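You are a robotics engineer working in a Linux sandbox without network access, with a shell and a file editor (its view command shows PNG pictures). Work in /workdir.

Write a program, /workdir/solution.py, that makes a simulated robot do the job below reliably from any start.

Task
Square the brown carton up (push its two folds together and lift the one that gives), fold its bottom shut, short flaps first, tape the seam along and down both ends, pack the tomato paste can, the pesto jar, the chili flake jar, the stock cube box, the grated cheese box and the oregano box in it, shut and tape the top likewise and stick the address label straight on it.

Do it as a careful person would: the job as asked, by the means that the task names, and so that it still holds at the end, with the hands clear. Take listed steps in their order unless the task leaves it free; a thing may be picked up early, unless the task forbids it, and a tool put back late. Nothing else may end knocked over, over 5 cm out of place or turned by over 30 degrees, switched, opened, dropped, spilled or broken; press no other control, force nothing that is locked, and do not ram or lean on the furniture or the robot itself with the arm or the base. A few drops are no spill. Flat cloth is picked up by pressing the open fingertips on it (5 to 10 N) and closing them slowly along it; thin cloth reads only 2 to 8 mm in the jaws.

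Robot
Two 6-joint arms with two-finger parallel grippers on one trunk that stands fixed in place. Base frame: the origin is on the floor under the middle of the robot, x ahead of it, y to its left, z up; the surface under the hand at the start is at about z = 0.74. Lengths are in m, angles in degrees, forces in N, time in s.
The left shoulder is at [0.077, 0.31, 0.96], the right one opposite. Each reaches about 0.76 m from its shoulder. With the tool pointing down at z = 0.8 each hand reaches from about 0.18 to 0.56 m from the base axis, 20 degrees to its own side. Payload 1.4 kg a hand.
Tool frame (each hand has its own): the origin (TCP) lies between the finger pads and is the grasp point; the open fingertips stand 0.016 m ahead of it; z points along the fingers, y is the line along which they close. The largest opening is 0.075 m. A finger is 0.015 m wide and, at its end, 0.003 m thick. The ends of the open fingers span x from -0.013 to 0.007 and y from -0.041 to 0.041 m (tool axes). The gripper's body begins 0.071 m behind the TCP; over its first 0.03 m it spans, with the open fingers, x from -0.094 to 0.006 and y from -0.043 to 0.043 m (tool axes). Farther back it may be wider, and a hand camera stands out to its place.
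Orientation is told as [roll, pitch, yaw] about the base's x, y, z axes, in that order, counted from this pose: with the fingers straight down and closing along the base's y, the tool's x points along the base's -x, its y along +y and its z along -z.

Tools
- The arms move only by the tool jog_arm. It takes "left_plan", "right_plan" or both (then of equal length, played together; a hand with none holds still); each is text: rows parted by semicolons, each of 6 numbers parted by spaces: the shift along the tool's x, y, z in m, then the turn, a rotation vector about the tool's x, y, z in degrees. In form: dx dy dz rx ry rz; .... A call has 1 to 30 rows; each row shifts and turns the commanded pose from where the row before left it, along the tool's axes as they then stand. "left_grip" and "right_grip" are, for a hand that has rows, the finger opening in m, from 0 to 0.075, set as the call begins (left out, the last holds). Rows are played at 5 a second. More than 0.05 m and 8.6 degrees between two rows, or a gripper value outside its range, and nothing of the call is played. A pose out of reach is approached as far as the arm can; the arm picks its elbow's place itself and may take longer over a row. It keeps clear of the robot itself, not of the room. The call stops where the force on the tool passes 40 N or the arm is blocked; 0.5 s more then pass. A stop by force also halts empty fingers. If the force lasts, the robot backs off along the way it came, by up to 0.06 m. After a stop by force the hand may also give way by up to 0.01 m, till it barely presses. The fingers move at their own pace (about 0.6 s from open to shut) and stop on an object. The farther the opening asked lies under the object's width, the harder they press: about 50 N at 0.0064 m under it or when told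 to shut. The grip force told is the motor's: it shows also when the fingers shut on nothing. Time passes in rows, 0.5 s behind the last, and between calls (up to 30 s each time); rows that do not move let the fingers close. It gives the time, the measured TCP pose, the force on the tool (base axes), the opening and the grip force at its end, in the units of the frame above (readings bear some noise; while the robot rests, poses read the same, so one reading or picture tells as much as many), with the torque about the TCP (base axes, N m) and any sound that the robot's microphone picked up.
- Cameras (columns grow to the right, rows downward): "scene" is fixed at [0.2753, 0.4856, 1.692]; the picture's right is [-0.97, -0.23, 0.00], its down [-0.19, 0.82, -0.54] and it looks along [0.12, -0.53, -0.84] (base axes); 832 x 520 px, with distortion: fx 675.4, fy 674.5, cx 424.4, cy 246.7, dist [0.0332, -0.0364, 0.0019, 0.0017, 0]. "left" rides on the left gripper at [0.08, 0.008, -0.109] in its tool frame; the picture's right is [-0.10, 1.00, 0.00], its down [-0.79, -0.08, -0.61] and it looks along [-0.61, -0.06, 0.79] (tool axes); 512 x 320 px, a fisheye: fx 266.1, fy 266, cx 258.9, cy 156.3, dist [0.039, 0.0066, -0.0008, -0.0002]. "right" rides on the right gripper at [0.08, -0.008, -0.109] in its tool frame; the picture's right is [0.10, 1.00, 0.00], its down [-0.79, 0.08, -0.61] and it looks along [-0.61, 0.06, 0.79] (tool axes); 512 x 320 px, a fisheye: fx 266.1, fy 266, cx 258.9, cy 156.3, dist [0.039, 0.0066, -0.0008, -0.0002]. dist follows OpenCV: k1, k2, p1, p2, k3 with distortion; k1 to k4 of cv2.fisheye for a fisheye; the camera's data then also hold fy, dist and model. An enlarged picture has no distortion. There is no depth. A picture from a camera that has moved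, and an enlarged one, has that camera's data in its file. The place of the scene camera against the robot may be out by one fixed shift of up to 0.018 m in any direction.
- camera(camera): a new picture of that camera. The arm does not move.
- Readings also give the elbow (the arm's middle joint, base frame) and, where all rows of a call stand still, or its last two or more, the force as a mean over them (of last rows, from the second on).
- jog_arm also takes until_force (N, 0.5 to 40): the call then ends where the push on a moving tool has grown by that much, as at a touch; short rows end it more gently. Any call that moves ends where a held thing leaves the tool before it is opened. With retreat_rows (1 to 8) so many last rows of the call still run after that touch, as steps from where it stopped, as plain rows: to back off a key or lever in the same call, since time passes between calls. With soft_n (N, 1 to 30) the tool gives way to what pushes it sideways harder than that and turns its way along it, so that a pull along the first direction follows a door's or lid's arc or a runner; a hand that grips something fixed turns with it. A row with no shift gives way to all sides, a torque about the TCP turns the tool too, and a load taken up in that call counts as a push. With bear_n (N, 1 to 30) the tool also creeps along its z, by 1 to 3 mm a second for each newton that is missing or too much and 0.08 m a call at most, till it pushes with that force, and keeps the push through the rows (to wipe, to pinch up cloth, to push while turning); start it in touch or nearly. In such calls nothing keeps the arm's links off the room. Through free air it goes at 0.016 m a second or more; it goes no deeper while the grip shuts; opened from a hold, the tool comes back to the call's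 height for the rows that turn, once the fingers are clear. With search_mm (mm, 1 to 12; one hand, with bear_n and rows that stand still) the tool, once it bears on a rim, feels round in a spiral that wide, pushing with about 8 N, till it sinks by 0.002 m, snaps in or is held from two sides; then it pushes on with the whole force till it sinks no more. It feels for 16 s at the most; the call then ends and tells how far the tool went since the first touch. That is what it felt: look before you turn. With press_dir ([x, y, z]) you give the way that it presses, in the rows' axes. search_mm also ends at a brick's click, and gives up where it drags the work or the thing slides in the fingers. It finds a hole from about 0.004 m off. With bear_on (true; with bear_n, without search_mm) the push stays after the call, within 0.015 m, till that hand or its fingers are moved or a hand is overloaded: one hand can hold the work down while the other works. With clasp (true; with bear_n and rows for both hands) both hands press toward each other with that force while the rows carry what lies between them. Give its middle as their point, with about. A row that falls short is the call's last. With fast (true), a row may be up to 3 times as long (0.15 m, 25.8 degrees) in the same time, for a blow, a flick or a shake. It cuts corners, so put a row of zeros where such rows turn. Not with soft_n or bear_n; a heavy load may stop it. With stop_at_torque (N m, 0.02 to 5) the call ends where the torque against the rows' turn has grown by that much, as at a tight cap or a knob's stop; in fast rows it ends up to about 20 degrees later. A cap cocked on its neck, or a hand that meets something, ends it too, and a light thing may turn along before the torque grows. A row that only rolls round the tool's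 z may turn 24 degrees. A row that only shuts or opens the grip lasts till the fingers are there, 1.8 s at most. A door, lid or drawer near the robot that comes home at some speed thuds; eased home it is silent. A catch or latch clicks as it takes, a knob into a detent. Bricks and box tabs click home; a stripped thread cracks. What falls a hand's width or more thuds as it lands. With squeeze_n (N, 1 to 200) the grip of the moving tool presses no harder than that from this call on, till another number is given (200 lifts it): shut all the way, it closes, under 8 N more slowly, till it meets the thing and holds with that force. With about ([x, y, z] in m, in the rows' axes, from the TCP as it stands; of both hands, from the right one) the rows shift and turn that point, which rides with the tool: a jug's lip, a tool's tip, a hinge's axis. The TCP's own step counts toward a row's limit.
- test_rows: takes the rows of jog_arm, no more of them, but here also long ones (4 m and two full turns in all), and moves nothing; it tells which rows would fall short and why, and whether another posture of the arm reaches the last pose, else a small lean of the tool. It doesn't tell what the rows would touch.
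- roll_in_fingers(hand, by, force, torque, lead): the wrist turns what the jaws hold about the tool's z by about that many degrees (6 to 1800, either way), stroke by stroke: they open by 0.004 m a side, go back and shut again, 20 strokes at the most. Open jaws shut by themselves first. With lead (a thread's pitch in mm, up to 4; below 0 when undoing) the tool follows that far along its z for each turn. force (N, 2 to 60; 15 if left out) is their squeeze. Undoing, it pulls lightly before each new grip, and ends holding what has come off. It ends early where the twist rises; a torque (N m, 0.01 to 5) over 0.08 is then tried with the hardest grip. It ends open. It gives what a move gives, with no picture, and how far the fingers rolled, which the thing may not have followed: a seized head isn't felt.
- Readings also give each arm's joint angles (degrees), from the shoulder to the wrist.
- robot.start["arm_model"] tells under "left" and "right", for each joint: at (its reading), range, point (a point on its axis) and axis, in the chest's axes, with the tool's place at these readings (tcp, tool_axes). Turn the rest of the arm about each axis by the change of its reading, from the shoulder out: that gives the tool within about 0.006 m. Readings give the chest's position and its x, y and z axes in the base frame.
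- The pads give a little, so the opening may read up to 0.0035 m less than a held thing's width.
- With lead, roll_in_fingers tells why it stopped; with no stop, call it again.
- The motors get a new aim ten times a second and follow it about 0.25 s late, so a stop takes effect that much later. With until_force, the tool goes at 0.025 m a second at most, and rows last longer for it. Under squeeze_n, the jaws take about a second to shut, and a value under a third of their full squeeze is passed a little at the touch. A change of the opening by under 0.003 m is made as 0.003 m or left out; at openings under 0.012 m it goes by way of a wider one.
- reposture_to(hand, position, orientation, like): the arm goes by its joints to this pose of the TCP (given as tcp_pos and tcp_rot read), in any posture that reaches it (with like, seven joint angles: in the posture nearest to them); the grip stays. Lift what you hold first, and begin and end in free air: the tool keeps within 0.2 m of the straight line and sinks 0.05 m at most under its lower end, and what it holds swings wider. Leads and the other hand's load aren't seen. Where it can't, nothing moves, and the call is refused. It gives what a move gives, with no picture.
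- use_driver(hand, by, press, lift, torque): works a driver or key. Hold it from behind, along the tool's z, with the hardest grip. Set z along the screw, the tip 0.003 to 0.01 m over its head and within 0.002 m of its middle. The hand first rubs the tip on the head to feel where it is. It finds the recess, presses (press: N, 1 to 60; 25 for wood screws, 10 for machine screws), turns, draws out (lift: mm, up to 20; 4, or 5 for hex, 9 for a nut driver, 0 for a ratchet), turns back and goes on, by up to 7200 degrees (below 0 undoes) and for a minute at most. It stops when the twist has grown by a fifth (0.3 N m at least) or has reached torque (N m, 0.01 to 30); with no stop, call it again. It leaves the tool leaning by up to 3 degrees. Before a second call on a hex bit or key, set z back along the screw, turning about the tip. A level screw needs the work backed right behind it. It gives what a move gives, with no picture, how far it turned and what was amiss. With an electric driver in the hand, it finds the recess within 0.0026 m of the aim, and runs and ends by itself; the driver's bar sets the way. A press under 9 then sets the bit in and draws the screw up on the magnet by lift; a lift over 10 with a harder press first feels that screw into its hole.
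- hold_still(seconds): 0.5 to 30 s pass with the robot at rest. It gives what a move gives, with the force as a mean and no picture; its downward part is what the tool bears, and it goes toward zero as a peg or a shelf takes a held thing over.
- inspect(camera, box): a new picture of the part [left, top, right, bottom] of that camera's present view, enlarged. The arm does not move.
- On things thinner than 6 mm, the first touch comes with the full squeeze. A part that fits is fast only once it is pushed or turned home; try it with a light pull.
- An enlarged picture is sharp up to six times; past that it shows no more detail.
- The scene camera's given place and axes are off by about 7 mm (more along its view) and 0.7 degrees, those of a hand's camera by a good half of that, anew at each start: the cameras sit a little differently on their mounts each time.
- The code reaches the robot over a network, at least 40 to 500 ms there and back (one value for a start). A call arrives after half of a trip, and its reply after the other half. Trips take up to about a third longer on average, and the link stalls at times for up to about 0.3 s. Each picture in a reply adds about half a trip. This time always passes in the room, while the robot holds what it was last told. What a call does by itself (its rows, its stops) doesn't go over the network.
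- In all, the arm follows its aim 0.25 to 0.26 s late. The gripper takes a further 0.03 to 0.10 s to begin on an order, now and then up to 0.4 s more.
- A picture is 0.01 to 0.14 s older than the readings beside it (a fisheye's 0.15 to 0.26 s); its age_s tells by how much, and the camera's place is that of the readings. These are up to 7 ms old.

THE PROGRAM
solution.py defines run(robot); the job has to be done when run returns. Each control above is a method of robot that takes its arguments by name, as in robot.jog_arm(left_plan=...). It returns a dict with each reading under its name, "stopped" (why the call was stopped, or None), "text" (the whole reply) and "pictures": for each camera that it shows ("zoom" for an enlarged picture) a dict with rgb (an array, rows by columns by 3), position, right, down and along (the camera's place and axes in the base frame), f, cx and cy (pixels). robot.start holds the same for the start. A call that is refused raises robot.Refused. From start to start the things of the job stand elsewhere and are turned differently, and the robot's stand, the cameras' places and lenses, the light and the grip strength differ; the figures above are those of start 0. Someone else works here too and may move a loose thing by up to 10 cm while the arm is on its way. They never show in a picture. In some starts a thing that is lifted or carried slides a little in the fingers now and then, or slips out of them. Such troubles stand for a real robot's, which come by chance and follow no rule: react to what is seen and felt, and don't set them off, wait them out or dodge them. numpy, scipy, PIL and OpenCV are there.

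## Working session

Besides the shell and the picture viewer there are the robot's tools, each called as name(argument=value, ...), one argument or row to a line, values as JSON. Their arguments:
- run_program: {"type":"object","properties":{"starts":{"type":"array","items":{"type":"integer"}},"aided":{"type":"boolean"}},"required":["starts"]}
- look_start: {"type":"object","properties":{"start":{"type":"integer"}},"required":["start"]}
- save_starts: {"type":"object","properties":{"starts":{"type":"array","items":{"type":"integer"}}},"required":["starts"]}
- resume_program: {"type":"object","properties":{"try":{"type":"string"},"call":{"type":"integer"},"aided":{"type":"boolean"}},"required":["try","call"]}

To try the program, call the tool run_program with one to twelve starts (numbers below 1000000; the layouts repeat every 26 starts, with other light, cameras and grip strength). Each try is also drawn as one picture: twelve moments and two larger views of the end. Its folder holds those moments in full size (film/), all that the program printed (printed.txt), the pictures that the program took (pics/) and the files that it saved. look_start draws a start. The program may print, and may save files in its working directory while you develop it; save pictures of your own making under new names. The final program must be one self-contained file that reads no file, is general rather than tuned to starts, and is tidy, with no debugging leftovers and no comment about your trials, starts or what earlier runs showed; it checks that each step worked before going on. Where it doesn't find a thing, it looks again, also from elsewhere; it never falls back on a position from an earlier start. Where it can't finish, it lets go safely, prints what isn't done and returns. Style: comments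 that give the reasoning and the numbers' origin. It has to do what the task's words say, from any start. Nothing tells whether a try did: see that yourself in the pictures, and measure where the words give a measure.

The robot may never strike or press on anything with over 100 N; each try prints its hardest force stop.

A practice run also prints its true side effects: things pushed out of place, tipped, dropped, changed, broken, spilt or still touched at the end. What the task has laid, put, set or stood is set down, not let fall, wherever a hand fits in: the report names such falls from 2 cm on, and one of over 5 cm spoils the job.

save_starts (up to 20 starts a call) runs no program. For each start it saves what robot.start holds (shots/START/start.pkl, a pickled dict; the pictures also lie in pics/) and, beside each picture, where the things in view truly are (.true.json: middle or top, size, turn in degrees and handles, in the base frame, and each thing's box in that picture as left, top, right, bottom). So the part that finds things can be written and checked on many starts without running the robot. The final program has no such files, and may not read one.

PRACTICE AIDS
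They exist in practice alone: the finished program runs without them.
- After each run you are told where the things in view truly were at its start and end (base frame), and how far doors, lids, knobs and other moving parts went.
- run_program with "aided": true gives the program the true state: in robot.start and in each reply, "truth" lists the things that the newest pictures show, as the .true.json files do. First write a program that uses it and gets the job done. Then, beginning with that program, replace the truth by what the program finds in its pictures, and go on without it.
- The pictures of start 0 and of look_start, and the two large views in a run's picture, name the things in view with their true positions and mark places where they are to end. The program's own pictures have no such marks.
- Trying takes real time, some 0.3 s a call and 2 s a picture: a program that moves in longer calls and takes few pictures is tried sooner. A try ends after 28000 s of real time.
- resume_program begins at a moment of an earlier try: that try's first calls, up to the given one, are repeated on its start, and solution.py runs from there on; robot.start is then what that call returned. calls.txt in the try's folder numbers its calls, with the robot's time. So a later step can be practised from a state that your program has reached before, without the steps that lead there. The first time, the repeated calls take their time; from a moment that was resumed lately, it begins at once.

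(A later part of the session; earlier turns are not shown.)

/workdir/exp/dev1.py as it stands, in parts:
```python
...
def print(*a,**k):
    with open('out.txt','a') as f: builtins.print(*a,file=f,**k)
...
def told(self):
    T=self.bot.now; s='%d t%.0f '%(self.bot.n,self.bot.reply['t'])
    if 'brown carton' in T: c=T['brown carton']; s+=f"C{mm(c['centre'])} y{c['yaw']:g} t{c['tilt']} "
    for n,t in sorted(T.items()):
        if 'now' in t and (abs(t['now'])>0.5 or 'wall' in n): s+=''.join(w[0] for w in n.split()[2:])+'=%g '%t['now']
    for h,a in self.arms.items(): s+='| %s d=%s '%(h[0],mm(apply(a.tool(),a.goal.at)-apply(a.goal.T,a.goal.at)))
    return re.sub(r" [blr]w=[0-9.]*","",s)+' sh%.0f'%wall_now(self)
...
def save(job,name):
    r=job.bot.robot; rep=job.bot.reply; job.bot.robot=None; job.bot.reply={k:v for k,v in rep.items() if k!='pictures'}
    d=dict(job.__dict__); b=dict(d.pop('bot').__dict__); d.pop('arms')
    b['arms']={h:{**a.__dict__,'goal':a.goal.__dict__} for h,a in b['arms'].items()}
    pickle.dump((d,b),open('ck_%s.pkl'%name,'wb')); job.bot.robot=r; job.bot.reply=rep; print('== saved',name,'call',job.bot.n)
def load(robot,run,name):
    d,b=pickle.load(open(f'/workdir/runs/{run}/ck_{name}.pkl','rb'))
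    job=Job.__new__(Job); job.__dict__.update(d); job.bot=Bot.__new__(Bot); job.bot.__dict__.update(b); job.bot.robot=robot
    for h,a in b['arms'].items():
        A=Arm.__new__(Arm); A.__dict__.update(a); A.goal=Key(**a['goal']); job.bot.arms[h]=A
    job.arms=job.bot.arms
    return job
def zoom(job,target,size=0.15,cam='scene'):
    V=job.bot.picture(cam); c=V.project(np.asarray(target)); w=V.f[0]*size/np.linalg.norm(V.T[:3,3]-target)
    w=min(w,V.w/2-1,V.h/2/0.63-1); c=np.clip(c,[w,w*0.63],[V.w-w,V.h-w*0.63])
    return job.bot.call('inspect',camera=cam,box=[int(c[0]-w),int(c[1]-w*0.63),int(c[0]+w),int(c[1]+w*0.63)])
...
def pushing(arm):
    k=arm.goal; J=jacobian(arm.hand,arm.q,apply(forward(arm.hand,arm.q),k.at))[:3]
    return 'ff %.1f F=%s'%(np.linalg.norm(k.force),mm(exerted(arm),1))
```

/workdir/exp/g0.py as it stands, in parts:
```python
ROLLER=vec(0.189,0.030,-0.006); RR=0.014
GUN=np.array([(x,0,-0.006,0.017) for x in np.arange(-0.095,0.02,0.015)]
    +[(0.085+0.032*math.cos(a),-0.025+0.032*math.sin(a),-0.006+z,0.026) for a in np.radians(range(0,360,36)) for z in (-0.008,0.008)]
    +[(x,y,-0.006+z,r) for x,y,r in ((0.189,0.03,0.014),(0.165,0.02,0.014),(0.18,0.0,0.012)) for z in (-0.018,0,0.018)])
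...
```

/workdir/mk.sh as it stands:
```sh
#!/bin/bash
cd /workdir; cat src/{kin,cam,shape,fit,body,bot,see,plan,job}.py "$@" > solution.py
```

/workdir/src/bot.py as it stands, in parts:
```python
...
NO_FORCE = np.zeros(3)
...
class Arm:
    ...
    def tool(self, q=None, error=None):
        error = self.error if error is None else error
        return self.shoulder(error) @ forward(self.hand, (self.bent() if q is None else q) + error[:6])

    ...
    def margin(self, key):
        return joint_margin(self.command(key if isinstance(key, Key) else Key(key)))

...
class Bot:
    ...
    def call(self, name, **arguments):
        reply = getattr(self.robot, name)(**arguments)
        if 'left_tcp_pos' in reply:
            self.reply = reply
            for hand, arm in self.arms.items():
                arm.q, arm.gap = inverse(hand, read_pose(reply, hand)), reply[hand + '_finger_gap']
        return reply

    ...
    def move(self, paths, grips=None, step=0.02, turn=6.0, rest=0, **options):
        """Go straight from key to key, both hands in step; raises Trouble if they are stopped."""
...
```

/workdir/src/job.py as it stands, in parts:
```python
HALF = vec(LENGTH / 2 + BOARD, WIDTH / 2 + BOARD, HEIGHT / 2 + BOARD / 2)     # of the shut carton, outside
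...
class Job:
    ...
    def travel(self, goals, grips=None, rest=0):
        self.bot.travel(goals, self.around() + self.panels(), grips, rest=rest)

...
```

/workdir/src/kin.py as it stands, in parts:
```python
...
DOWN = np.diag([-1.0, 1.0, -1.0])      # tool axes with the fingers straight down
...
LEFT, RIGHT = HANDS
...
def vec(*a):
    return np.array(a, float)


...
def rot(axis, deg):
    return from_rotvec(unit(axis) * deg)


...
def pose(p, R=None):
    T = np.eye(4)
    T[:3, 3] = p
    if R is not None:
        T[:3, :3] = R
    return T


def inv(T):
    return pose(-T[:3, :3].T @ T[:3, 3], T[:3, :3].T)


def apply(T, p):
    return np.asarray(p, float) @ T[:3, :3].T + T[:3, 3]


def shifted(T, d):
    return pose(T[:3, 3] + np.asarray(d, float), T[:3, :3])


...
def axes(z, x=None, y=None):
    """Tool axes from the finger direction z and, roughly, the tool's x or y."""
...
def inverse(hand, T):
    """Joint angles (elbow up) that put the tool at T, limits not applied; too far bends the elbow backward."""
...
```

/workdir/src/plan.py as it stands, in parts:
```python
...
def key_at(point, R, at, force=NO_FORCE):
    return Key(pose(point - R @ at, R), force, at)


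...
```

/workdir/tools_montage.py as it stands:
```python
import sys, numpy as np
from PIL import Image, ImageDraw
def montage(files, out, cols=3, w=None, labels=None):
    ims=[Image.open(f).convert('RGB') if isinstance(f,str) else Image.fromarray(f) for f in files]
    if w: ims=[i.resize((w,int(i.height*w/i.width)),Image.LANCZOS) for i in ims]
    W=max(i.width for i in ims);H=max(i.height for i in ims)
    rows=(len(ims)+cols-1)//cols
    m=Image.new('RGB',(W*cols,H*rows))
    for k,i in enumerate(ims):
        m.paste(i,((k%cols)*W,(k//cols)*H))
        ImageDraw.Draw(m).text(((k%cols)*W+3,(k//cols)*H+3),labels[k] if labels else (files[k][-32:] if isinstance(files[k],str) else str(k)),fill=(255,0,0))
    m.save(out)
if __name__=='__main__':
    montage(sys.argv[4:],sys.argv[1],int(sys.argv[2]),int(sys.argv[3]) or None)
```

```bash
cd /workdir; cat exp/dev1.py exp/g0.py exp/f3.py dry.py dev.py; cat exp/e13.py exp/e14.py | head -60
```

```text
# ---------------- dev helpers ----------------
import pickle, builtins, time, copy, re
np.set_printoptions(precision=3,suppress=True,linewidth=170)
def print(*a,**k):
    with open('out.txt','a') as f: builtins.print(*a,file=f,**k)
def mm(v,k=1000): return ','.join('%d'%round(x*k) for x in v)
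_call=Bot.call
def _logged(self,name,**k):
    r=_call(self,name,**k); self.n=getattr(self,'n',0)+1
    if not hasattr(self,'truth'): self.truth={t['name']:t for t in self.robot.start.get('truth',[])}
    self.now={t['name']:t for t in r.get('truth',[])}; self.truth.update(self.now)
    for a in r:
        if 'reach' in a or 'short' in a or 'sound' in a or 'heard' in a: print('   !',self.n,a,r[a])
    return r
Bot.call=_logged
def told(self):
    T=self.bot.now; s='%d t%.0f '%(self.bot.n,self.bot.reply['t'])
    if 'brown carton' in T: c=T['brown carton']; s+=f"C{mm(c['centre'])} y{c['yaw']:g} t{c['tilt']} "
    for n,t in sorted(T.items()):
        if 'now' in t and (abs(t['now'])>0.5 or 'wall' in n): s+=''.join(w[0] for w in n.split()[2:])+'=%g '%t['now']
    for h,a in self.arms.items(): s+='| %s d=%s '%(h[0],mm(apply(a.tool(),a.goal.at)-apply(a.goal.T,a.goal.at)))
    return re.sub(r" [blr]w=[0-9.]*","",s)+' sh%.0f'%wall_now(self)
Job.told=told; Job.chunk=4
def wall_now(self):
    T=self.bot.now
    for n in ('left wall','right wall'):
        if 'brown carton '+n in T: return T['brown carton '+n]['now']
    return 180-T['brown carton back wall']['now'] if 'brown carton back wall' in T else self.shear
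Job.wall_now=wall_now
def true_things(job):
    for n,t in job.bot.truth.items():
        if 'size' in t and 'centre' in t and 'carton' not in n and 'label' != n[-5:]:
            job.things[n]=box(t['centre'],t['size'],t['yaw'])
    gx=job.things['goods board'][0][0,3]
    job.things['stand']=(pose([gx+0.24,0,TABLE],rot(Y,25))@pose([0.05,-0.1,0.15]),vec(0.05,0.4,0.2))
def true_carton(job,picture=True,quiet=False):
    if picture: job.bot.call('camera',camera='scene')
    T=job.bot.now; job.shear=wall_now(job); names=[]
    for w in WALLS:
        names.append('brown carton'+('' if w=='front' else ' %s wall'%w))
        for e,n in ((-1,'bottom'),(1,'top')):
            names.append('brown carton %s %s flap'%(w,n))
            if names[-1] in T: job.flaps[w,e]=T[names[-1]]['now']
    def res(x):
        P=carton_panels(job.carton@small_pose(x*[1,1,1,100,100,100]),job.shear,job.flaps)
        return np.concatenate([p[0][:3,3]-T[n]['centre'] for n,p in zip(names,P) if n in T]+[x*1e-3])
    s=least_squares(res,np.zeros(6)); old=job.carton; job.carton=job.carton@small_pose(s.x*[1,1,1,100,100,100])
    if not quiet: print('true carton',mm(job.carton[:3,3]),'phi %.1f'%heading(job.carton),'moved',mm(job.carton[:3,3]-old[:3,3]),rotvec(job.carton[:3,:3]@old[:3,:3].T).round(1),'res %.4f'%np.abs(s.fun).max(),job.told())
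def save(job,name):
    r=job.bot.robot; rep=job.bot.reply; job.bot.robot=None; job.bot.reply={k:v for k,v in rep.items() if k!='pictures'}
    d=dict(job.__dict__); b=dict(d.pop('bot').__dict__); d.pop('arms')
    b['arms']={h:{**a.__dict__,'goal':a.goal.__dict__} for h,a in b['arms'].items()}
    pickle.dump((d,b),open('ck_%s.pkl'%name,'wb')); job.bot.robot=r; job.bot.reply=rep; print('== saved',name,'call',job.bot.n)
def load(robot,run,name):
    d,b=pickle.load(open(f'/workdir/runs/{run}/ck_{name}.pkl','rb'))
    job=Job.__new__(Job); job.__dict__.update(d); job.bot=Bot.__new__(Bot); job.bot.__dict__.update(b); job.bot.robot=robot
    for h,a in b['arms'].items():
        A=Arm.__new__(Arm); A.__dict__.update(a); A.goal=Key(**a['goal']); job.bot.arms[h]=A
    job.arms=job.bot.arms
    return job
def zoom(job,target,size=0.15,cam='scene'):
    V=job.bot.picture(cam); c=V.project(np.asarray(target)); w=V.f[0]*size/np.linalg.norm(V.T[:3,3]-target)
    w=min(w,V.w/2-1,V.h/2/0.63-1); c=np.clip(c,[w,w*0.63],[V.w-w,V.h-w*0.63])
    return job.bot.call('inspect',camera=cam,box=[int(c[0]-w),int(c[1]-w*0.63),int(c[0]+w),int(c[1]+w*0.63)])
def spy(job,pic=False):
    keep=(job.carton,job.shear,dict(job.flaps)); true_carton(job,pic,True); P=job.panels()
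    print(job.told(),'rot',mm(rotvec(job.carton[:3,:3]@keep[0][:3,:3].T),1),'on walls',[mm(apply(inv(P[i][0]),apply(job.arms[h].tool(),job.arms[h].goal.at))) for h,i in ((LEFT,3),(RIGHT,9))])
    job.carton,job.shear,job.flaps=keep
def exerted(arm,at=None):
    at=arm.goal.at if at is None else at
    J=jacobian(arm.hand,arm.q,apply(forward(arm.hand,arm.q),at))[:3]; w=vec(.1,.1,.1,1,1,1)
    return np.linalg.lstsq(J.T*w[:,None],STIFFNESS*np.radians(arm.aim-arm.q)*w,rcond=None)[0]
def why(arm,keys,touches,obstacles):
    hand=hand_balls(0.0); away=np.linalg.norm(hand[:,:3]-TIP,axis=1)
    for key,t in list(zip(keys,touches))[::max(1,len(keys)//4)]:
        b=arm.balls(key.T,0.0); sp=distances(b[len(LINKS):][:len(hand)],t.boxes)[away>0.012]/np.minimum(away[away>0.012],0.1)
        print('  q',inverse(arm.hand,key.T).round(0),'cmd margin %.0f spare %.2f'%(arm.margin(key),sp.min()),'obst',mm([clearance(b,[o]) for o in obstacles]),'links %.3f'%clearance(b[:len(LINKS)],t.boxes))
def pushing(arm):
    k=arm.goal; J=jacobian(arm.hand,arm.q,apply(forward(arm.hand,arm.q),k.at))[:3]
    return 'ff %.1f F=%s'%(np.linalg.norm(k.force),mm(exerted(arm),1))
ROLLER=vec(0.189,0.030,-0.006); RR=0.014
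GUN=np.array([(x,0,-0.006,0.017) for x in np.arange(-0.095,0.02,0.015)]
    +[(0.085+0.032*math.cos(a),-0.025+0.032*math.sin(a),-0.006+z,0.026) for a in np.radians(range(0,360,36)) for z in (-0.008,0.008)]
    +[(x,y,-0.006+z,r) for x,y,r in ((0.189,0.03,0.014),(0.165,0.02,0.014),(0.18,0.0,0.012)) for z in (-0.018,0,0.018)])
def fold_short(job,end,hold,top=141):
    bot=job.bot; keys={}
    angles=np.linspace(job.flaps.get(('left',end),0),top,12)
    for h in HANDS:
        wall='left' if (job.carton[1,0]>0)==(h==LEFT) else 'right'
        t=[job.flap_touch(wall,end,a,0.06,0,3.5 if i else 0) for i,a in enumerate(angles)]
        u=job.carton[:3,0]*np.sign(job.carton[1,0])
        wallbox=box(job.carton[:3,3]-SIDE[h]*0.3*u+0.2*Z,(1,0.58,0.8),heading(job.carton))
        keys[h],m=fingertip_keys(job.arms[h],t,job.around()+[wallbox],(0,0.3,0.6)); print(h,m,keys[h][0].T[:3,2],keys[h][-1].T[:3,2])
    job.travel({h:eased(keys[h][0],-0.02*unit(keys[h][1].force)).T for h in HANDS},{h:0 for h in HANDS})
    bot.move(keys); bot.wait(hold); bot.call('camera',camera='scene'); print(job.told())
    back=[i for i,a in enumerate(angles) if a>70][::-1]
    bot.move({h:[eased(keys[h][i]) for i in back]+[eased(keys[h][back[-1]],0.03*Z)] for h in HANDS})
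    job.flaps['left',end]=job.flaps['right',end]=85
def fold_long(job,end,gap=0.04,force=5,s0=0.03):
    bot=job.bot; u=job.carton[:3,0]*np.sign(job.carton[1,0]); ahead=np.cross(u,Z)
    far='back' if job.carton[:3,1]@ahead>0 else 'front'; near='front' if far=='back' else 'back'
    angles=[0,10,20,30,38,45,52,60,70,80,90]; lead=[0,10,20,32,45,58,72,84,90,90,90]
    def along(wall,s): return s*np.sign(job.flap_touch(wall,end,0,0.06,1).point@u-job.flap_touch(wall,end,0,0.06,0).point@u)
    t=[job.flap_touch(far,end,a,0.085-gap/2,along(far,s0+0.02),force*min(1,a/40)) for a in angles]
    best=None
    for pitch in range(25,85,5):
      for twist in (0,15,30,45):
        ks=[]
        for a,tt in zip(angles,t):
            s=max(0,1-a/60)
            R=rot(Z,-twist*s)@axes(-Z*math.cos(math.radians(pitch))-u*math.sin(math.radians(pitch)),y=ahead)
            ks.append(key_at(tt.point,R,vec(0.001,gap/2*np.sign(R[:,1]@ahead),0.016),tt.force))
        m=min(min(job.arms[LEFT].margin(k)/12 for k in ks),2)-abs(pitch-35)/100-twist/200
        if best is None or m>best[0]: best=(m,pitch,twist,ks)
    print('far',best[:3]); kl=best[3]
    tr=[job.flap_touch(near,end,a,0.055,along(near,s0-0.02),force*1.15*min(1,a/40)) for a in lead]
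    kr,m=fingertip_keys(job.arms[RIGHT],tr,job.around(),(0,0.3,0.6),avoid=job.arms[LEFT].balls(kl[-1].T,gap)); print('near',m,kr[0].T[:3,2],kr[-1].T[:3,2])
    job.travel({RIGHT:eased(kr[0],-0.015*tr[0].push).T,LEFT:eased(kl[0],-0.012*t[0].push+0.03*Z).T},{LEFT:gap,RIGHT:0})
    print('apart',mm([apart(job.arms[LEFT].balls(a.T,gap),job.arms[RIGHT].balls(b.T)) for a,b in zip(kl,kr)]))
    bot.move({LEFT:[eased(kl[0],-0.012*t[0].push)]})
    for i in range(0,11,4):
        bot.move({RIGHT:kr[i:i+4],LEFT:kl[i:i+4]}); bot.call('camera',camera='scene'); print(job.told())
    k=kl[-1]; k=Key(k.T,-14*Z,vec(0.001,0,0.016)); bot.move({LEFT:[k]})
    bot.move({RIGHT:[eased(kr[-1]),eased(kr[-1],0.04*Z-0.02*u)]}); bot.call('camera',camera='scene'); print(job.told())
    job.flaps[near,end]=job.flaps[far,end]=90
def hold_down(job,end,s=0.0,gap=0.06,force=16,pitch=35):
    bot=job.bot; u=job.carton[:3,0]*np.sign(job.carton[1,0]); ahead=np.cross(u,Z)
    top=job.carton[:3,3]+0.053*Z+s*u
    R=axes(-Z*math.cos(math.radians(pitch))-u*math.sin(math.radians(pitch)),y=ahead); at=vec(0.007,0,0.016)
    job.travel({LEFT:key_at(top+0.065*Z,R,at).T},{LEFT:gap})
    bot.move({LEFT:[key_at(top+0.04*Z,R,at),key_at(top+0.02*Z,R,at,-force*0.5*Z),key_at(top,R,at,-force*Z)]},step=0.01)
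    job.flaps['front',end]=job.flaps['back',end]=90
def run(robot):
    job=load(robot,'047_start7','up'); bot=job.bot; job.chunk=4
    job.fold(('left','right'),BOTTOM,147)
    job.park(LEFT,RIGHT); true_carton(job); job.flaps['left',-1]=job.flaps['right',-1]
    T=job.carton
    job.clasp([blend(T,standing(0.43,-0.10,30,BOTTOM),s) for s in np.linspace(0,1,9)],(0,0.02))
    job.park(LEFT,RIGHT); true_carton(job); job.flaps['left',-1]=job.flaps['right',-1]
    save(job,'short')
    job.fold(('front','back'),BOTTOM,90)
    job.park(LEFT,RIGHT); true_carton(job); job.flaps['back',-1]=job.flaps['front',-1]; save(job,'long')
    hold_down(job,BOTTOM); true_carton(job); zoom(job,job.carton[:3,3]+0.05*Z,0.2)
    save(job,'held')
# dry run: ideal robot, no physics, pictures = start pictures; vision stubbed
import os,sys,pickle,builtins,json,time,numpy as np
os.makedirs('/workdir/tmp/dry',exist_ok=True); os.chdir('/workdir/tmp/dry')
if os.path.exists('out.txt'): os.remove('out.txt')
G={}; exec(compile(open('/workdir/solution.py').read(),'/workdir/solution.py','exec'),G)
s=int(sys.argv[1])%26
start=pickle.load(open(f'/workdir/shots/{s}/start.pkl','rb'))
T={}
for c in ('scene','left','right'):
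    for t in json.load(open(f'/workdir/shots/{s}/pics/000_{c}.true.json'))['things']: T[t['name']]=t
if 'goods board' not in T:
    p=np.mean([T[n]['centre'] for n in T if n.endswith(('can','jar','box'))],0); T['goods board']=dict(name='goods board',centre=[p[0],p[1],0.744],size=[0.2,0.29,0.009],yaw=90)
start['truth']=list(T.values())
class R:
    def __getattr__(self,name):
        def f(**k):
            r={'stopped':None,'truth':start['truth'],'pictures':{**start['pictures'],'zoom':start['pictures']['left']}}
            if name=='jog_arm':
                for h in ('left','right'):
                    for row in k.get(h+'_plan','').split(';'):
                        if row:
                            v=np.array(row.split(),float); assert np.linalg.norm(v[:3])<0.05 and np.linalg.norm(v[3:])<8.6
                            self.T[h]=self.T[h]@G['small_pose'](v)
                    if h+'_grip' in k: self.g[h]=k[h+'_grip']
                self.t+=0.5+0.2*max(k.get(h+'_plan','').count(';')+1 for h in self.T)
            if name in('jog_arm','hold_still'):
                r['t']=self.t
                for h in self.T: r.update({h+'_tcp_pos':self.T[h][:3,3],h+'_tcp_rot':G['axes_to_rpy'](self.T[h][:3,:3]),h+'_finger_gap':self.g[h],h+'_wrist_force':[0,0,0],h+'_finger_force':0})
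            return r
        return f
robot=R(); robot.start=start; robot.T={h:G['read_pose'](start,h) for h in ('left','right')}; robot.g={h:0.075 for h in robot.T}; robot.t=0
_load=G['load']
def load(rb,run,name):
    job=_load(rb,run,name); rb.T={h:G['forward'](h,a.aim) for h,a in job.arms.items()}; rb.g={h:a.gap for h,a in job.arms.items()}; start['truth']=list(job.bot.truth.values()); return job
G['load']=load
c=T.get('brown carton')
if c:
    G['calibrate']=lambda b,v,p:np.array([*c['centre'][:2],c['yaw']+90]); G['find_flat_carton']=lambda v:G['calibrate'](0,0,0)
G['spy']=lambda *a:None; G['true_carton']=lambda job,picture=True:None; G['Job'].wall_now=lambda s:90; G['Job'].told=lambda s:'t%.0f'%robot.t
_tool=G['Arm'].tool
G['Arm'].tool=lambda a,q=None,error=None: a.goal.T if q is None and hasattr(a,'goal') else _tool(a,q,error)
G['Arm'].miss=lambda a,key=None: np.zeros(3)
t=time.time(); G['run'](robot); builtins.print('dry ok, robot time %.0f, cpu %.0f'%(robot.t,time.time()-t))
import sys, os, json, pickle, glob
sys.path.insert(0,'/workdir')
exec(open('/workdir/src/kin.py').read()); exec(open('/workdir/src/cam.py').read())
for _f in ('shape','fit','body','bot','see'): exec(open(f'/workdir/src/{_f}.py').read())
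from PIL import Image, ImageDraw
from tools_montage import montage
np.set_printoptions(precision=4,suppress=True,linewidth=170)
def loadview(f):
    d=json.load(open(f[:-4]+'.json')); d['rgb']=np.array(Image.open(f).convert('RGB')); return View(d)
def q6(r,h):
    q=r[h+'_joint angles']; return np.array(q[:2]+q[3:])
def truth0(s):
    T={}
    for c in ('scene','left','right'):
        for t in json.load(open(f'/workdir/shots/{s%26}/pics/000_{c}.true.json'))['things']: T[t['name']]=t
    return T
def last(n=1):
    return sorted(glob.glob('/workdir/runs/*'),key=lambda f:int(os.path.basename(f).split('_')[0]))[-n]

def overlay(V,cam,boxes,scale=1):
    im=cv2.resize(V.rgb,None,fx=scale,fy=scale,interpolation=cv2.INTER_CUBIC).copy()
    o,l,px,n=outline(V,cam,boxes,0.005)
    for p in px: cv2.circle(im,tuple(np.rint((p+0.5)*scale-0.5).astype(int)),1,(0,255,0),-1)
    return im
def sheet(ims,cols,out='/workdir/tmp/m.png'):
    h=max(i.shape[0] for i in ims); w=max(i.shape[1] for i in ims); rows=-(-len(ims)//cols)
    S=np.zeros((rows*h,cols*w,3),np.uint8)
    for k,i in enumerate(ims): S[k//cols*h:k//cols*h+i.shape[0],k%cols*w:k%cols*w+i.shape[1]]=i
    Image.fromarray(S).save(out)
def run(robot):
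    b=resume(robot,'029_start37',22); L,R='left','right'
    phi0=-5; Q=rot(Z,phi0); u=Q@Y
    C0=vec(0.457,-0.130,0.828+0.09)+0.0044*u
    tip={L:vec(0.005,0,0.016),R:vec(0.005,0,0.016)}
    def P(h,C,turn,out,F):
        Rm=claspR(h,Q,17+turn,42,1)
        return ff(h,tipT(C+SIDE[h]*u*(0.1235+out),Rm,tip[h]),-SIDE[h]*u*F+Z*0.7,tip[h])
    def S():
        T={t['name']:t for t in b.r['truth']}; w=T.get('brown carton right wall') or T.get('brown carton left wall')
        print(b.n,b.r['left_wrist_force'],b.r['left_moment'],b.r['right_wrist_force'],b.r['right_moment'],w['now'],w['centre'],w['axis'])
        return w['now']
    t=0
    while t<90:
        n=2 if t<20 else 10
        b.play({h:[P(h,C0+u*0.05*(t+i+1)/90,t+i+1,0,10) for i in range(n)] for h in HANDS}); t+=n
        if S()<80: break
    b.call('camera',camera='scene')
    b.save()
def run(robot):
    b=Bot0(robot); L,R='left','right'
    tip=vec(0.005,0,0.016)
    def S(t): print(t,b.n,(q6(b.r,R)-inverse(R,b.cmd[R]))[3:].round(1),b.r['right_wrist_force'],mm(apply(b.meas(R),tip)),ang(b))
    TL=tipT([0.39,0.09,0.752],DOWN,(0,0,0.016))
    b.play({L:b.jpath(L,shifted(TL,0.1*Z))},grip={L:0.075})
    b.play({L:dense(b,L,[shifted(TL,0.01*Z),ff(L,shifted(TL,-0.005*Z),-20*Z)],0.02)}); st(b,L)
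    for name,Rm,g in (('vert',DOWN,0),('tilt42',axes(vec(math.sin(math.radians(-20)),0,-1),x=-X),0),('side',rot(X,40)@DOWN,0),('edge',rot(X,40)@rot(Z,-90)@DOWN,0.075)):
        p=vec(0.39,-0.2,0.7535)
        b.play({R:b.jpath(R,tipT(p+0.06*Z,Rm,tip))},grip={R:g})
        b.play({R:dense(b,R,[tipT(p+0.01*Z,Rm,tip)],0.02)}); S(name)
        b.play({R:[ff(R,tipT(p-0.002*Z,Rm,tip),-F*Z,tip) for F in (0,4,8)]}); S('press')
        d=X if name in('side','edge') else Y
        for k in (1,2,3):
            b.play({R:[ff(R,tipT(p-0.002*Z+d*0.005*(3*k-i),Rm,tip),-8*Z,tip) for i in (2,1,0)]}); S('drag%d'%(15*k))
        b.play({R:dense(b,R,[shifted(b.cmd[R],0.06*Z)])})
    b.save()
```

```bash
cd /workdir; ls runs | tail -30; ls runs/057_start7 runs/057_start7/pics | head -60; ls tmp; cat exp/e8.py exp/e9.py exp/e10.py; cat runs/057_start7/printed.txt | tail -40
```

```text
029_start37
030_start37
031_start7
032_start50
032_start7
033_start7
034_start7
035_start7
036_start7
037_start7
038_start7
039_start7
040_start7
041_start7
042_start7
043_start7
044_start0
045_start7
046_start7
047_start7
048_start7
049_start7
050_start7
051_start7
052_start7
053_start7
054_start7
055_start7
056_start7
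057_start7
runs/057_start7:
calls.txt
ck_held.pkl
ck_long.pkl
ck_short.pkl
film
film.png
out.txt
pics
printed.txt
solution.py

runs/057_start7/pics:
084_scene.json
084_scene.png
106_scene.json
106_scene.png
117_scene.json
117_scene.png
139_scene.json
139_scene.png
142_scene.json
142_scene.png
143_scene.json
143_scene.png
144_zoom.json
144_zoom.png
cal1.pkl
cal1.py
cal2.pkl
cal2.py
cal3.py
cal4.py
cal5.py
cal6.py
chk.py
dry
film.png
g.py
m.png
m1.png
m2.png
m_032_start50.png
m_032_start7.png
ortho.py
reach.py
reach2.py
tips.py
def run(robot):
    b=resume(robot,'013_start11',21); L,R='left','right'
    c=tru(b,'brown carton'); Q=rot(Z,c['yaw']+90); u=Q@Y; v=Q@X
    M=b.meas(R); ML=b.meas(L)
    for i in range(1,9):
        b.play({R:[shifted(M,-u*0.015*i+Z*min(0.05,0.009*i))],L:[shifted(ML,u*0.003*min(i,3))]}); print(b.n,force(b,R,(0,-0.0375,0.016),[u]),ang(b))
    b.play({L:b.lpath(L,shifted(b.cmd[L],u*0.04+Z*0.1)),R:b.lpath(R,shifted(b.cmd[R],-u*0.1+Z*0.0))}); st(b)
    for i in range(3):
        b.call('hold_still',seconds=10); print(ang(b))
    b.call('camera',camera='scene')
    b.save()
def run(robot):
    b=Bot0(robot); L,R='left','right'
    G=pose([0.337,-0.535,0.772],rot(Z,-90)@DOWN); print(inverse(R,G))
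    b.play({R:b.jpath(R,shifted(G,[0,0,0.12]))},grip={R:0.06})
    b.play({R:b.lpath(R,G,step=0.02)}); snap(b,R)
    b.play({R:[G]*5},grip={R:0}); st(b,R); print(b.r['right_finger_gap'],b.r['right_finger_force']); snap(b,R)
    b.play({R:b.lpath(R,shifted(G,[0,0,0.06]),step=0.01)}); st(b,R); print(tru(b,'red tape gun')); snap(b,R)
    b.play({R:b.lpath(R,shifted(G,[0.02,0.05,0.19]),step=0.02)}); st(b,R); print(tru(b,'red tape gun'))
    T=gunT([0.45,-0.2,0.9],40); print(T,inverse(R,T))
    b.play({R:b.jpath(R,T,ang=5)}); st(b,R); print(tru(b,'red tape gun'), b.r['right_moment']); snap(b,R); snap(b,'scene')
    look(b,L,vec(0.45,-0.15,0.9),(0.25,-1,-0.4),0.35,(0,0,-1)); snap(b,L)
    print(tru(b,'red tape gun'))
    b.save()
def run(robot):
    b=resume(robot,'015_start24',8); L,R='left','right'
    phi=30; t=rot(Z,phi)@Y; p0=vec(0.51,-0.10,0.74+0.014+0.012)
    b.play({L:b.jpath(L,pose([0.3,0.4,1.0],DOWN))})
    b.play({R:b.jpath(R,gff(gunT(p0+0.2*Z,50,phi)),ang=5)}); gst(b); print(tru(b,'red tape gun'))
    b.play({R:dense(b,R,[gff(gunT(p0+0.02*Z,50,phi))],0.03)}); gst(b)
    for a in (33,75,100,125,138):
        b.play({R:dense(b,R,[gff(gunT(p0+0.02*Z,a,phi))],0.03)})
        b.play({R:dense(b,R,[gff(gunT(p0,a,phi),F*-Z) for F in (0,4,8,10,10,10,10,10,10,10,10,10,10)],0.01)}); gst(b); print(tru(b,'red tape gun'))
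        b.play({R:dense(b,R,[gff(gunT(p0+0.06*t,a,phi),10*-Z+3*t)],0.005)}); gst(b); print(ang(b))
        b.play({R:dense(b,R,[gff(gunT(p0+0.06*t+0.02*Z,a,phi))],0.02)}); gst(b)
        zoom(b,p0+0.05*t,0.12)
    b.save()
```

```bash
cd /workdir; ls runs | head -30; for d in runs/015_start24 runs/016* runs/017* runs/018* runs/019*; do echo $d; ls $d/pics; done; grep -n "def gunT" -A14 exp/*.py | head -50; cat src/cam.py
```

```text
003_start1
004_start1
005_start24
006_start23
007_start24
008_start24
009_start24
010_start24
011_start11
012_start11
013_start11
014_start11
015_start24
016_start24
017_start24
018_start24
019_start24
020_start11
021_start11
022_start11
023_start11
024_start11
025_start11
026_start24
027_start37
028_start37
029_start37
030_start37
031_start7
032_start50
runs/015_start24
000_left.json
000_left.png
000_right.json
000_right.png
000_scene.json
000_scene.png
004_right.json
004_right.png
006_right.json
006_right.png
009_right.json
009_right.png
014_right.json
014_right.png
015_scene.json
015_scene.png
017_left.json
017_left.png
runs/016_start24
018_scene.json
018_scene.png
019_zoom.json
019_zoom.png
026_zoom.json
026_zoom.png
033_zoom.json
033_zoom.png
036_zoom.json
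036_zoom.png
runs/017_start24
023_scene.json
023_scene.png
024_zoom.json
024_zoom.png
027_zoom.json
027_zoom.png
031_zoom.json
031_zoom.png
035_zoom.json
035_zoom.png
runs/018_start24
runs/019_start24
024_scene.json
024_scene.png
025_zoom.json
025_zoom.png
032_zoom.json
032_zoom.png
039_zoom.json
039_zoom.png
046_zoom.json
046_zoom.png
053_zoom.json
053_zoom.png
exp/base0.py:121:def gunT(p,alpha,az=0):
exp/base0.py-122-    a=math.radians(alpha)
exp/base0.py-123-    return tipT(p,rot(Z,az)@axes(X,x=vec(0,-math.cos(a),-math.sin(a))),ROLLER)
exp/base0.py-124-ROLLER=vec(0.1915,0.033,-0.006); GCOM=vec(0.07,-0.015,-0.006); GW=4.5
exp/base0.py-125-def gff(T,F=(0,0,0),h='right'):
exp/base0.py-126-    q=inverse(h,T)
exp/base0.py-127-    tau=jacobian(h,q,apply(T,GCOM))[:3].T@vec(0,0,GW)+jacobian(h,q,apply(T,ROLLER))[:3].T@np.asarray(F,float)
exp/base0.py-128-    return forward(h,q+np.degrees(tau/KP))
exp/base0.py-129-def gforce(b,h='right'):
exp/base0.py-130-    q=q6(b.r,h); M=b.meas(h); dq=np.radians(inverse(h,b.cmd[h])-q)
exp/base0.py-131-    tau=KP*dq-jacobian(h,q,apply(M,GCOM))[:3].T@vec(0,0,GW)
exp/base0.py-132-    J=jacobian(h,q,apply(M,ROLLER))[:3].T
exp/base0.py-133-    W=np.array([.05,.05,.05,1,1,1])
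exp/base0.py-134-    return np.linalg.lstsq(J*W[:,None],tau*W,rcond=None)[0]
exp/base0.py-135-def mm(v,k=1000): return ','.join('%d'%round(x*k) for x in v)


class View:
    """One picture with its camera model; T is the camera's pose (right, down, along) in the base frame."""

    def __init__(self, pic):
        self.rgb = np.ascontiguousarray(pic['rgb'])
        self.smooth = cv2.GaussianBlur(self.rgb.astype(np.float32), (0, 0), 0.7)
        self.h, self.w = self.rgb.shape[:2]
        U, _, Vt = np.linalg.svd(np.column_stack([pic['right'], pic['down'], pic['along']]))
        self.T = pose(pic['position'], U @ Vt)
        self.f = vec(pic['f'], pic.get('fy', pic['f']))
        self.c = vec(pic['cx'], pic['cy'])
        self.hidden = np.zeros((self.h, self.w), np.uint8)
        self.model = pic.get('model')
        self.dist = np.asarray(pic.get('dist', np.zeros(5)), float)

    def _distort(self, xy):
        if self.model != 'radial':
            return xy
        k1, k2, p1, p2, k3 = self.dist
        x, y = xy[..., 0], xy[..., 1]
        r2 = np.minimum(x * x + y * y, 1.2)
        k = 1 + r2 * (k1 + r2 * (k2 + r2 * k3))
        return np.stack([x * k + 2 * p1 * x * y + p2 * (r2 + 2 * x * x),
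                         y * k + p1 * (r2 + 2 * y * y) + 2 * p2 * x * y], -1)

    def _bend(self, angle):
        a2 = angle * angle
        k = self.dist
        return 1 + a2 * (k[0] + a2 * (k[1] + a2 * (k[2] + a2 * k[3])))

    def project(self, points, T=None):
        p = apply(inv(self.T if T is None else T), points)
        if self.model == 'fisheye':
            r = np.maximum(np.hypot(p[..., 0], p[..., 1]), 1e-9)
            angle = np.minimum(np.arctan2(r, p[..., 2]), 1.8)
            xy = p[..., :2] * (angle * self._bend(angle) / r)[..., None]
        else:
            xy = self._distort(p[..., :2] / np.maximum(p[..., 2:], 1e-3))
        return xy * self.f + self.c

    def rays(self, pixels, T=None):
        seen = (np.asarray(pixels, float) - self.c) / self.f
        if self.model == 'fisheye':
            r = np.maximum(np.linalg.norm(seen, axis=-1), 1e-9)
            angle = r
            for _ in range(8):
                angle = r / self._bend(angle)
            d = np.concatenate([seen * (np.sin(angle) / r)[..., None], np.cos(angle)[..., None]], -1)
        else:
            xy = seen
            for _ in range(8):
                xy = xy + seen - self._distort(xy)
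            d = unit(np.concatenate([xy, np.ones_like(xy[..., :1])], -1))
        return d @ (self.T if T is None else T)[:3, :3].T

    def on_plane(self, pixels, height):
        d = self.rays(pixels)
        return self.T[:3, 3] + d * ((height - self.T[2, 3]) / d[..., 2])[..., None]

    def inside(self, pixels, border=0):
        u, v = pixels[..., 0], pixels[..., 1]
        return (u >= border) & (v >= border) & (u <= self.w - 1 - border) & (v <= self.h - 1 - border)

    def sample(self, pixels, image=None):
        m = np.asarray(pixels, np.float32)
        return cv2.remap(self.rgb if image is None else image, m[..., 0], m[..., 1], cv2.INTER_LINEAR)

    def hide(self, balls):
        """Mark the pixels that these balls (the robot) may cover."""
        local = apply(inv(self.T), balls[:, :3])
        distance = np.linalg.norm(local, axis=1)
        seen = (local[:, 2] > 0.3 * distance) & (distance > balls[:, 3] + 0.06)
        for p, r, d in zip(self.project(balls[seen, :3]), balls[seen, 3], distance[seen]):
            cv2.circle(self.hidden, (int(p[0]), int(p[1])), int(self.f[0] * (r + 0.007) / d), 1, -1)

    def visible(self, pixels):
        u = np.clip(pixels[..., 0], 0, self.w - 1).astype(int)
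        v = np.clip(pixels[..., 1], 0, self.h - 1).astype(int)
        return self.inside(pixels, 2) & (self.hidden[v, u] == 0)ls: cannot access 'runs/018_start24/pics': No such file or directory
```

View /workdir/runs/057_start7/film.png

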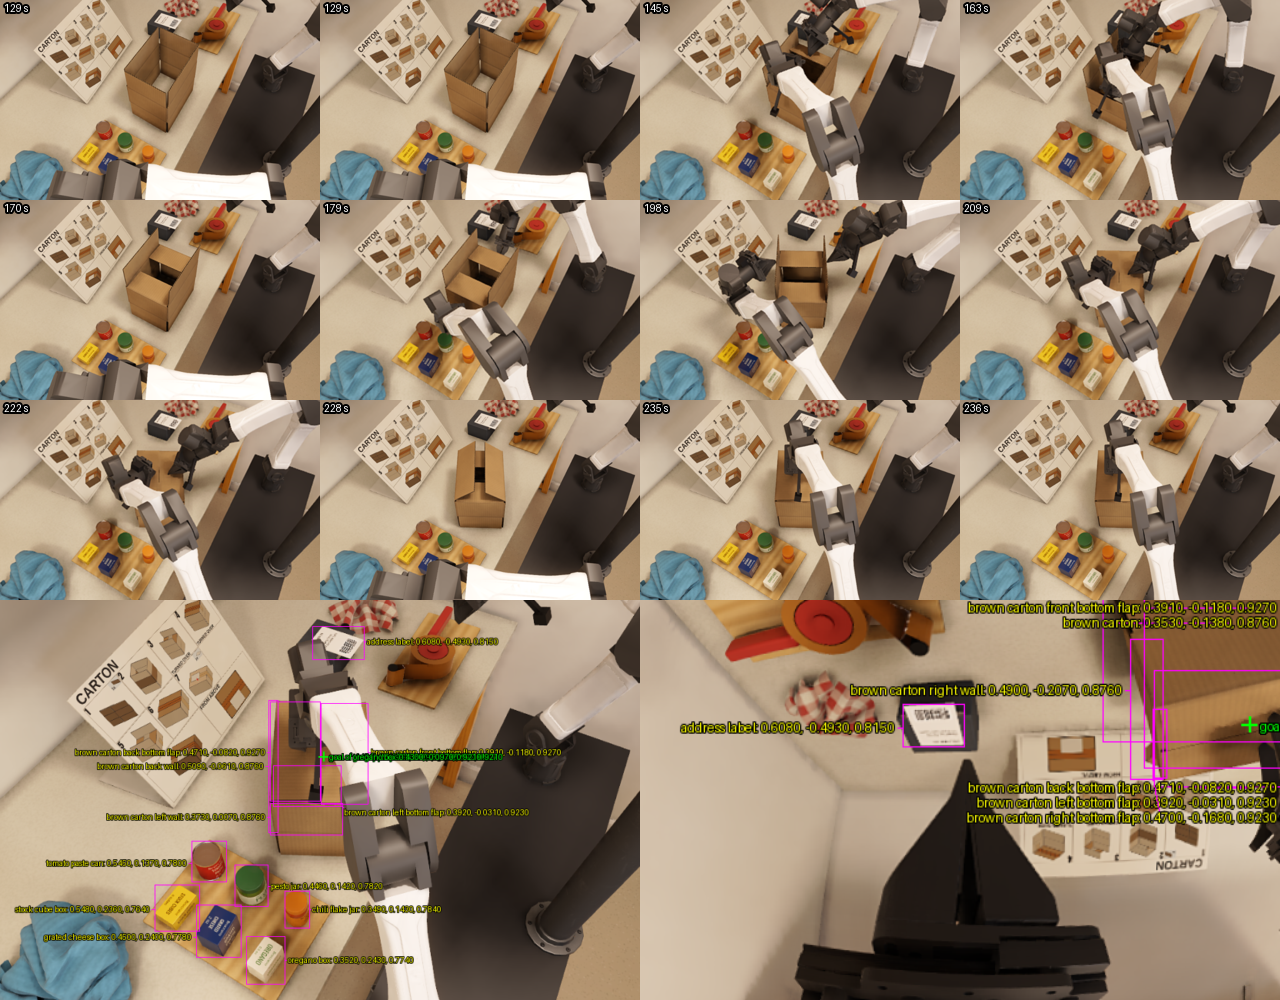

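```bash
cd /workdir; python3 tools_montage.py tmp/m.png 3 520 runs/015_start24/pics/017_left.png runs/015_start24/pics/004_right.png runs/016_start24/pics/019_zoom.png runs/017_start24/pics/024_zoom.png runs/019_start24/pics/025_zoom.png runs/019_start24/pics/046_zoom.png; python3 - <<'E'
import json
for t in json.load(open('/workdir/shots/7/pics/000_scene.true.json'))['things'][:40]: print(t)
E
```

```text
{'name': 'brown carton', 'centre': [0.451, -0.115, 0.742], 'size': [0.24, 0.101, 0.004], 'yaw': -85.0, 'tilt': 0, 'foot_top_z': [0.74, 0.743], 'box': [352, 238, 454, 325]}
{'name': 'tomato paste can', 'centre': [0.545, 0.136, 0.78], 'size': [0.053, 0.053, 0.062], 'yaw': 83.0, 'tilt': 0, 'foot_top_z': [0.749, 0.811], 'box': [250, 312, 294, 365]}
{'name': 'brown carton inside', 'top': [0.407, -0.119, 0.828], 'size': [0.228, 0.158], 'yaw': -85.0}
{'name': 'pesto jar', 'centre': [0.447, 0.14, 0.782], 'size': [0.054, 0.054, 0.066], 'yaw': 88.0, 'tilt': 0, 'foot_top_z': [0.749, 0.815], 'box': [305, 343, 349, 396]}
{'name': 'chili flake jar', 'centre': [0.349, 0.143, 0.784], 'size': [0.042, 0.042, 0.07], 'yaw': 93.0, 'tilt': 0, 'foot_top_z': [0.749, 0.819], 'box': [370, 378, 402, 426]}
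{'name': 'stock cube box', 'centre': [0.548, 0.236, 0.764], 'size': [0.066, 0.042, 0.03], 'yaw': 87.0, 'tilt': 0, 'foot_top_z': [0.749, 0.779], 'box': [201, 370, 259, 430]}
{'name': 'grated cheese box', 'centre': [0.45, 0.24, 0.778], 'size': [0.06, 0.045, 0.058], 'yaw': 92.0, 'tilt': 0, 'foot_top_z': [0.749, 0.807], 'box': [255, 396, 313, 464]}
{'name': 'oregano box', 'centre': [0.352, 0.243, 0.774], 'size': [0.056, 0.036, 0.05], 'yaw': 86.0, 'tilt': 0, 'foot_top_z': [0.749, 0.799], 'box': [320, 437, 370, 488]}
{'name': 'address label', 'centre': [0.608, -0.493, 0.815], 'size': [0.076, 0.114, 0.0], 'yaw': -89.0, 'tilt': 0, 'foot_top_z': [0.814, 0.816], 'box': [401, 34, 429, 67]}
{'name': 'brown carton front bottom flap', 'centre': [0.357, -0.123, 0.742], 'handles': [[0.319, -0.088, 0.742]], 'moves': 'turns', 'axis': [-0.09, 1.0, 0.0], 'pivot': [0.4, -0.119, 0.742], 'now': 0.0, 'shut_open': [90.0, 0.0], 'box': [413, 227, 516, 343]}
{'name': 'brown carton left bottom flap', 'centre': [0.358, -0.088, 0.749], 'handles': [[0.326, -0.118, 0.75]], 'moves': 'turns', 'axis': [0.09, -1.0, 0.03], 'pivot': [0.401, -0.084, 0.749], 'now': 0.0, 'shut_open': [90.0, 0.0], 'box': [410, 238, 500, 340]}
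{'name': 'brown carton back bottom flap', 'centre': [0.373, -0.293, 0.752], 'handles': [[0.342, -0.335, 0.752]], 'moves': 'turns', 'axis': [0.09, -1.0, 0.0], 'pivot': [0.416, -0.289, 0.752], 'now': 0.0, 'shut_open': [90.0, 0.0], 'box': [454, 145, 547, 253]}
{'name': 'brown carton left wall', 'centre': [0.448, -0.08, 0.749], 'moves': 'turns', 'axis': [-1.0, -0.09, 0.0], 'pivot': [0.456, -0.164, 0.75], 'now': 2.0, 'shut_open': [90.0, 0.0], 'box': [354, 220, 451, 322]}
{'name': 'brown carton back wall', 'centre': [0.467, -0.284, 0.752], 'moves': 'turns', 'axis': [-1.0, -0.09, 0.0], 'pivot': [0.478, -0.403, 0.75], 'now': 178.0, 'shut_open': [90.0, 0.0], 'box': [397, 124, 499, 238]}
{'name': 'brown carton left top flap', 'centre': [0.537, -0.072, 0.749], 'handles': [[0.572, -0.068, 0.749]], 'moves': 'turns', 'axis': [-0.09, 1.0, -0.03], 'pivot': [0.494, -0.075, 0.749], 'now': 0.0, 'shut_open': [90.0, 0.0], 'box': [307, 205, 398, 300]}
{'name': 'brown carton front top flap', 'centre': [0.544, -0.106, 0.742], 'handles': [[0.579, -0.103, 0.742]], 'moves': 'turns', 'axis': [0.09, -1.0, 0.0], 'pivot': [0.501, -0.11, 0.742], 'now': 0.0, 'shut_open': [90.0, 0.0], 'box': [305, 203, 398, 300]}
```

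View /workdir/tmp/m.png

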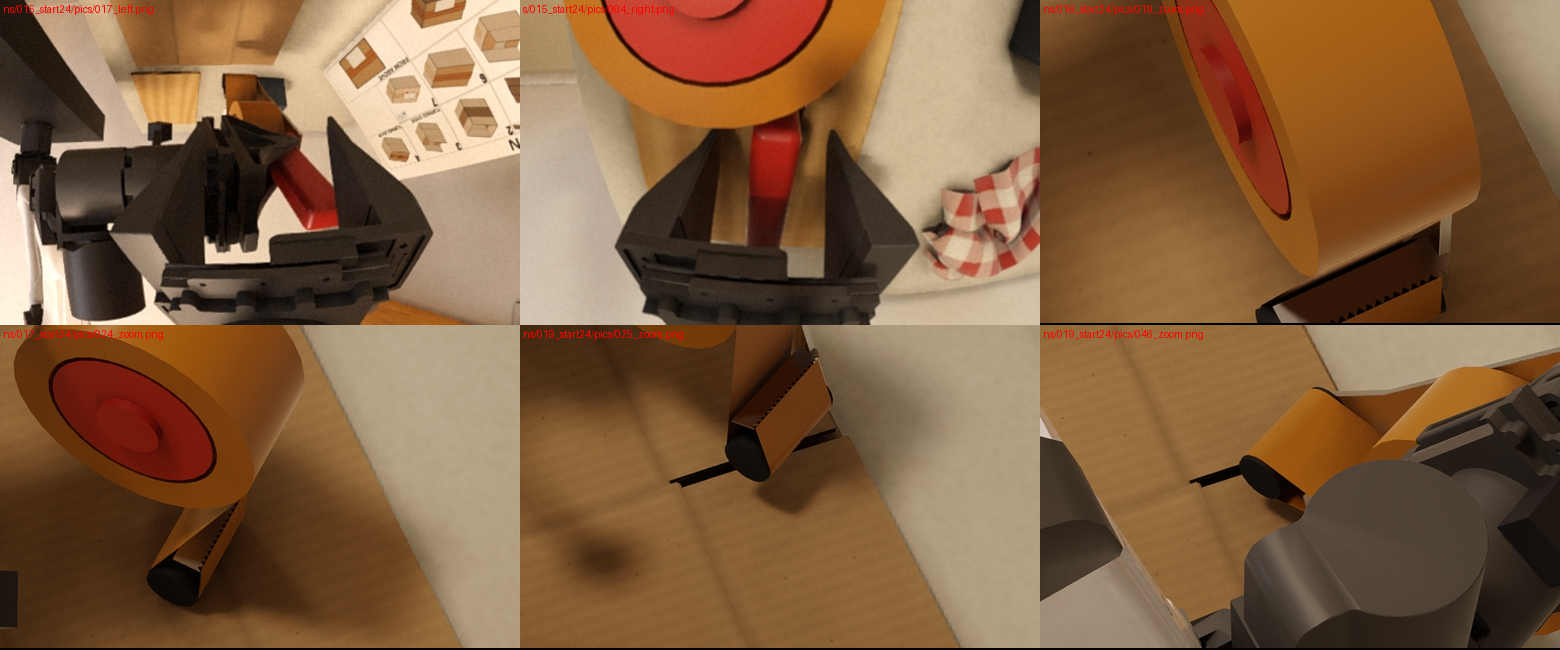

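```bash
cd /workdir; cat > exp/f4.py <<'E'
def gun_key(job,s,h,alpha,force=NO_FORCE,side=0.0):
    u=job.carton[:3,0]*np.sign(job.carton[1,0]); a=math.radians(alpha); ahead=np.cross(u,Z)
    R=axes(ahead,x=-(u*math.cos(a)+Z*math.sin(a)))
    return key_at(job.carton[:3,3]+s*u+h*Z+side*ahead,R,ROLLER,force)
def take_gun(job,centre):
    bot=job.bot; arm=job.arms[RIGHT]
    G=pose(vec(*centre)+vec(0.019,-0.049,-0.006),rot(Z,-90)@DOWN)
    job.things.pop('red tape gun',None)
    job.travel({RIGHT:shifted(G,0.1*Z)},{RIGHT:0.06})
    bot.move({RIGHT:[G]},step=0.015); bot.move({RIGHT:[G]},{RIGHT:0.0},rest=5); print('gap',arm.gap,bot.reply['right_finger_force'])
    arm.load,arm.weight=GUN,(4.5,vec(0.07,-0.015,-0.006))
    bot.move({RIGHT:[shifted(G,0.12*Z)]},step=0.01); job.gun_home=G
def extra(job):
    for n,t in job.bot.now.items():
        if 'tape' in n: print('    ',{k:v for k,v in t.items() if k!='box'})
def run(robot):
    job=load(robot,'057_start7','held'); bot=job.bot; arm=job.arms[RIGHT]
    u=job.carton[:3,0]*np.sign(job.carton[1,0])
    take_gun(job,(0.402,-0.629,0.778))
    W=HALF[0]+RR; H=0.053+RR
    k=gun_key(job,-W-0.02,0.005,100); print(arm.margin(k),inverse(RIGHT,k.T))
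    job.travel({RIGHT:k.T},rest=3); arm.goal=k; bot.call('camera',camera='scene'); print(job.told()); extra(job)
    print('gun in tool',apply(inv(arm.tool()),bot.truth.get('red tape gun',{'centre':[0,0,0]})['centre']))
    save(job,'gun')
    bot.move({RIGHT:[gun_key(job,-W,0.005,100),gun_key(job,-W,0.005,100,6*u)]},step=0.005,rest=5); print(job.told(),pushing(arm))
    zoom(job,job.carton[:3,3]-0.12*u+0.03*Z,0.12); extra(job)
    for h in (0.02,0.035,0.05):
        bot.move({RIGHT:[gun_key(job,-W,h,100,6*u)]},step=0.005); print(job.told(),pushing(arm))
    zoom(job,job.carton[:3,3]-0.12*u+0.03*Z,0.12); extra(job)
    bot.move({RIGHT:[gun_key(job,-HALF[0]-RR*math.cos(b),0.053+RR*math.sin(b),100,8*(u*math.cos(b)-Z*math.sin(b))) for b in np.radians([0,30,60,90])]},step=0.005); print(job.told(),pushing(arm))
    for s in (-0.1,-0.08):
        bot.move({RIGHT:[gun_key(job,s,H,95,-10*Z)]},step=0.005); print(job.told(),pushing(arm))
    zoom(job,job.carton[:3,3]-0.12*u+0.03*Z,0.12); extra(job)
    save(job,'on')
E
./mk.sh exp/dev1.py exp/g0.py exp/f4.py; python3 dry.py 7; cat tmp/dry/out.txt
```

```text
Traceback (most recent call last):
  File "/workdir/dry.py", line 43, in <module>
    t=time.time(); G['run'](robot); builtins.print('dry ok, robot time %.0f, cpu %.0f'%(robot.t,time.time()-t))
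                   ~~~~~~~~^^^^^^^
  File "/workdir/solution.py", line 1374, in run
    take_gun(job,(0.402,-0.629,0.778))
    ~~~~~~~~^^^^^^^^^^^^^^^^^^^^^^^^^^
  File "/workdir/solution.py", line 1364, in take_gun
    job.travel({RIGHT:shifted(G,0.1*Z)},{RIGHT:0.06})
    ~~~~~~~~~~^^^^^^^^^^^^^^^^^^^^^^^^^^^^^^^^^^^^^^^
  File "/workdir/solution.py", line 1002, in travel
    self.bot.travel(goals, self.around() + self.panels(), grips, rest=rest)
    ~~~~~~~~~~~~~~~^^^^^^^^^^^^^^^^^^^^^^^^^^^^^^^^^^^^^^^^^^^^^^^^^^^^^^^^
  File "/workdir/solution.py", line 676, in travel
    raise Trouble('no free way for the %s hand to %s' % (hand, np.round(goals[hand][:3, 3], 2)))
Trouble: no free way for the right hand to [ 0.42 -0.68  0.87]
cat: tmp/dry/out.txt: No such file or directory
```

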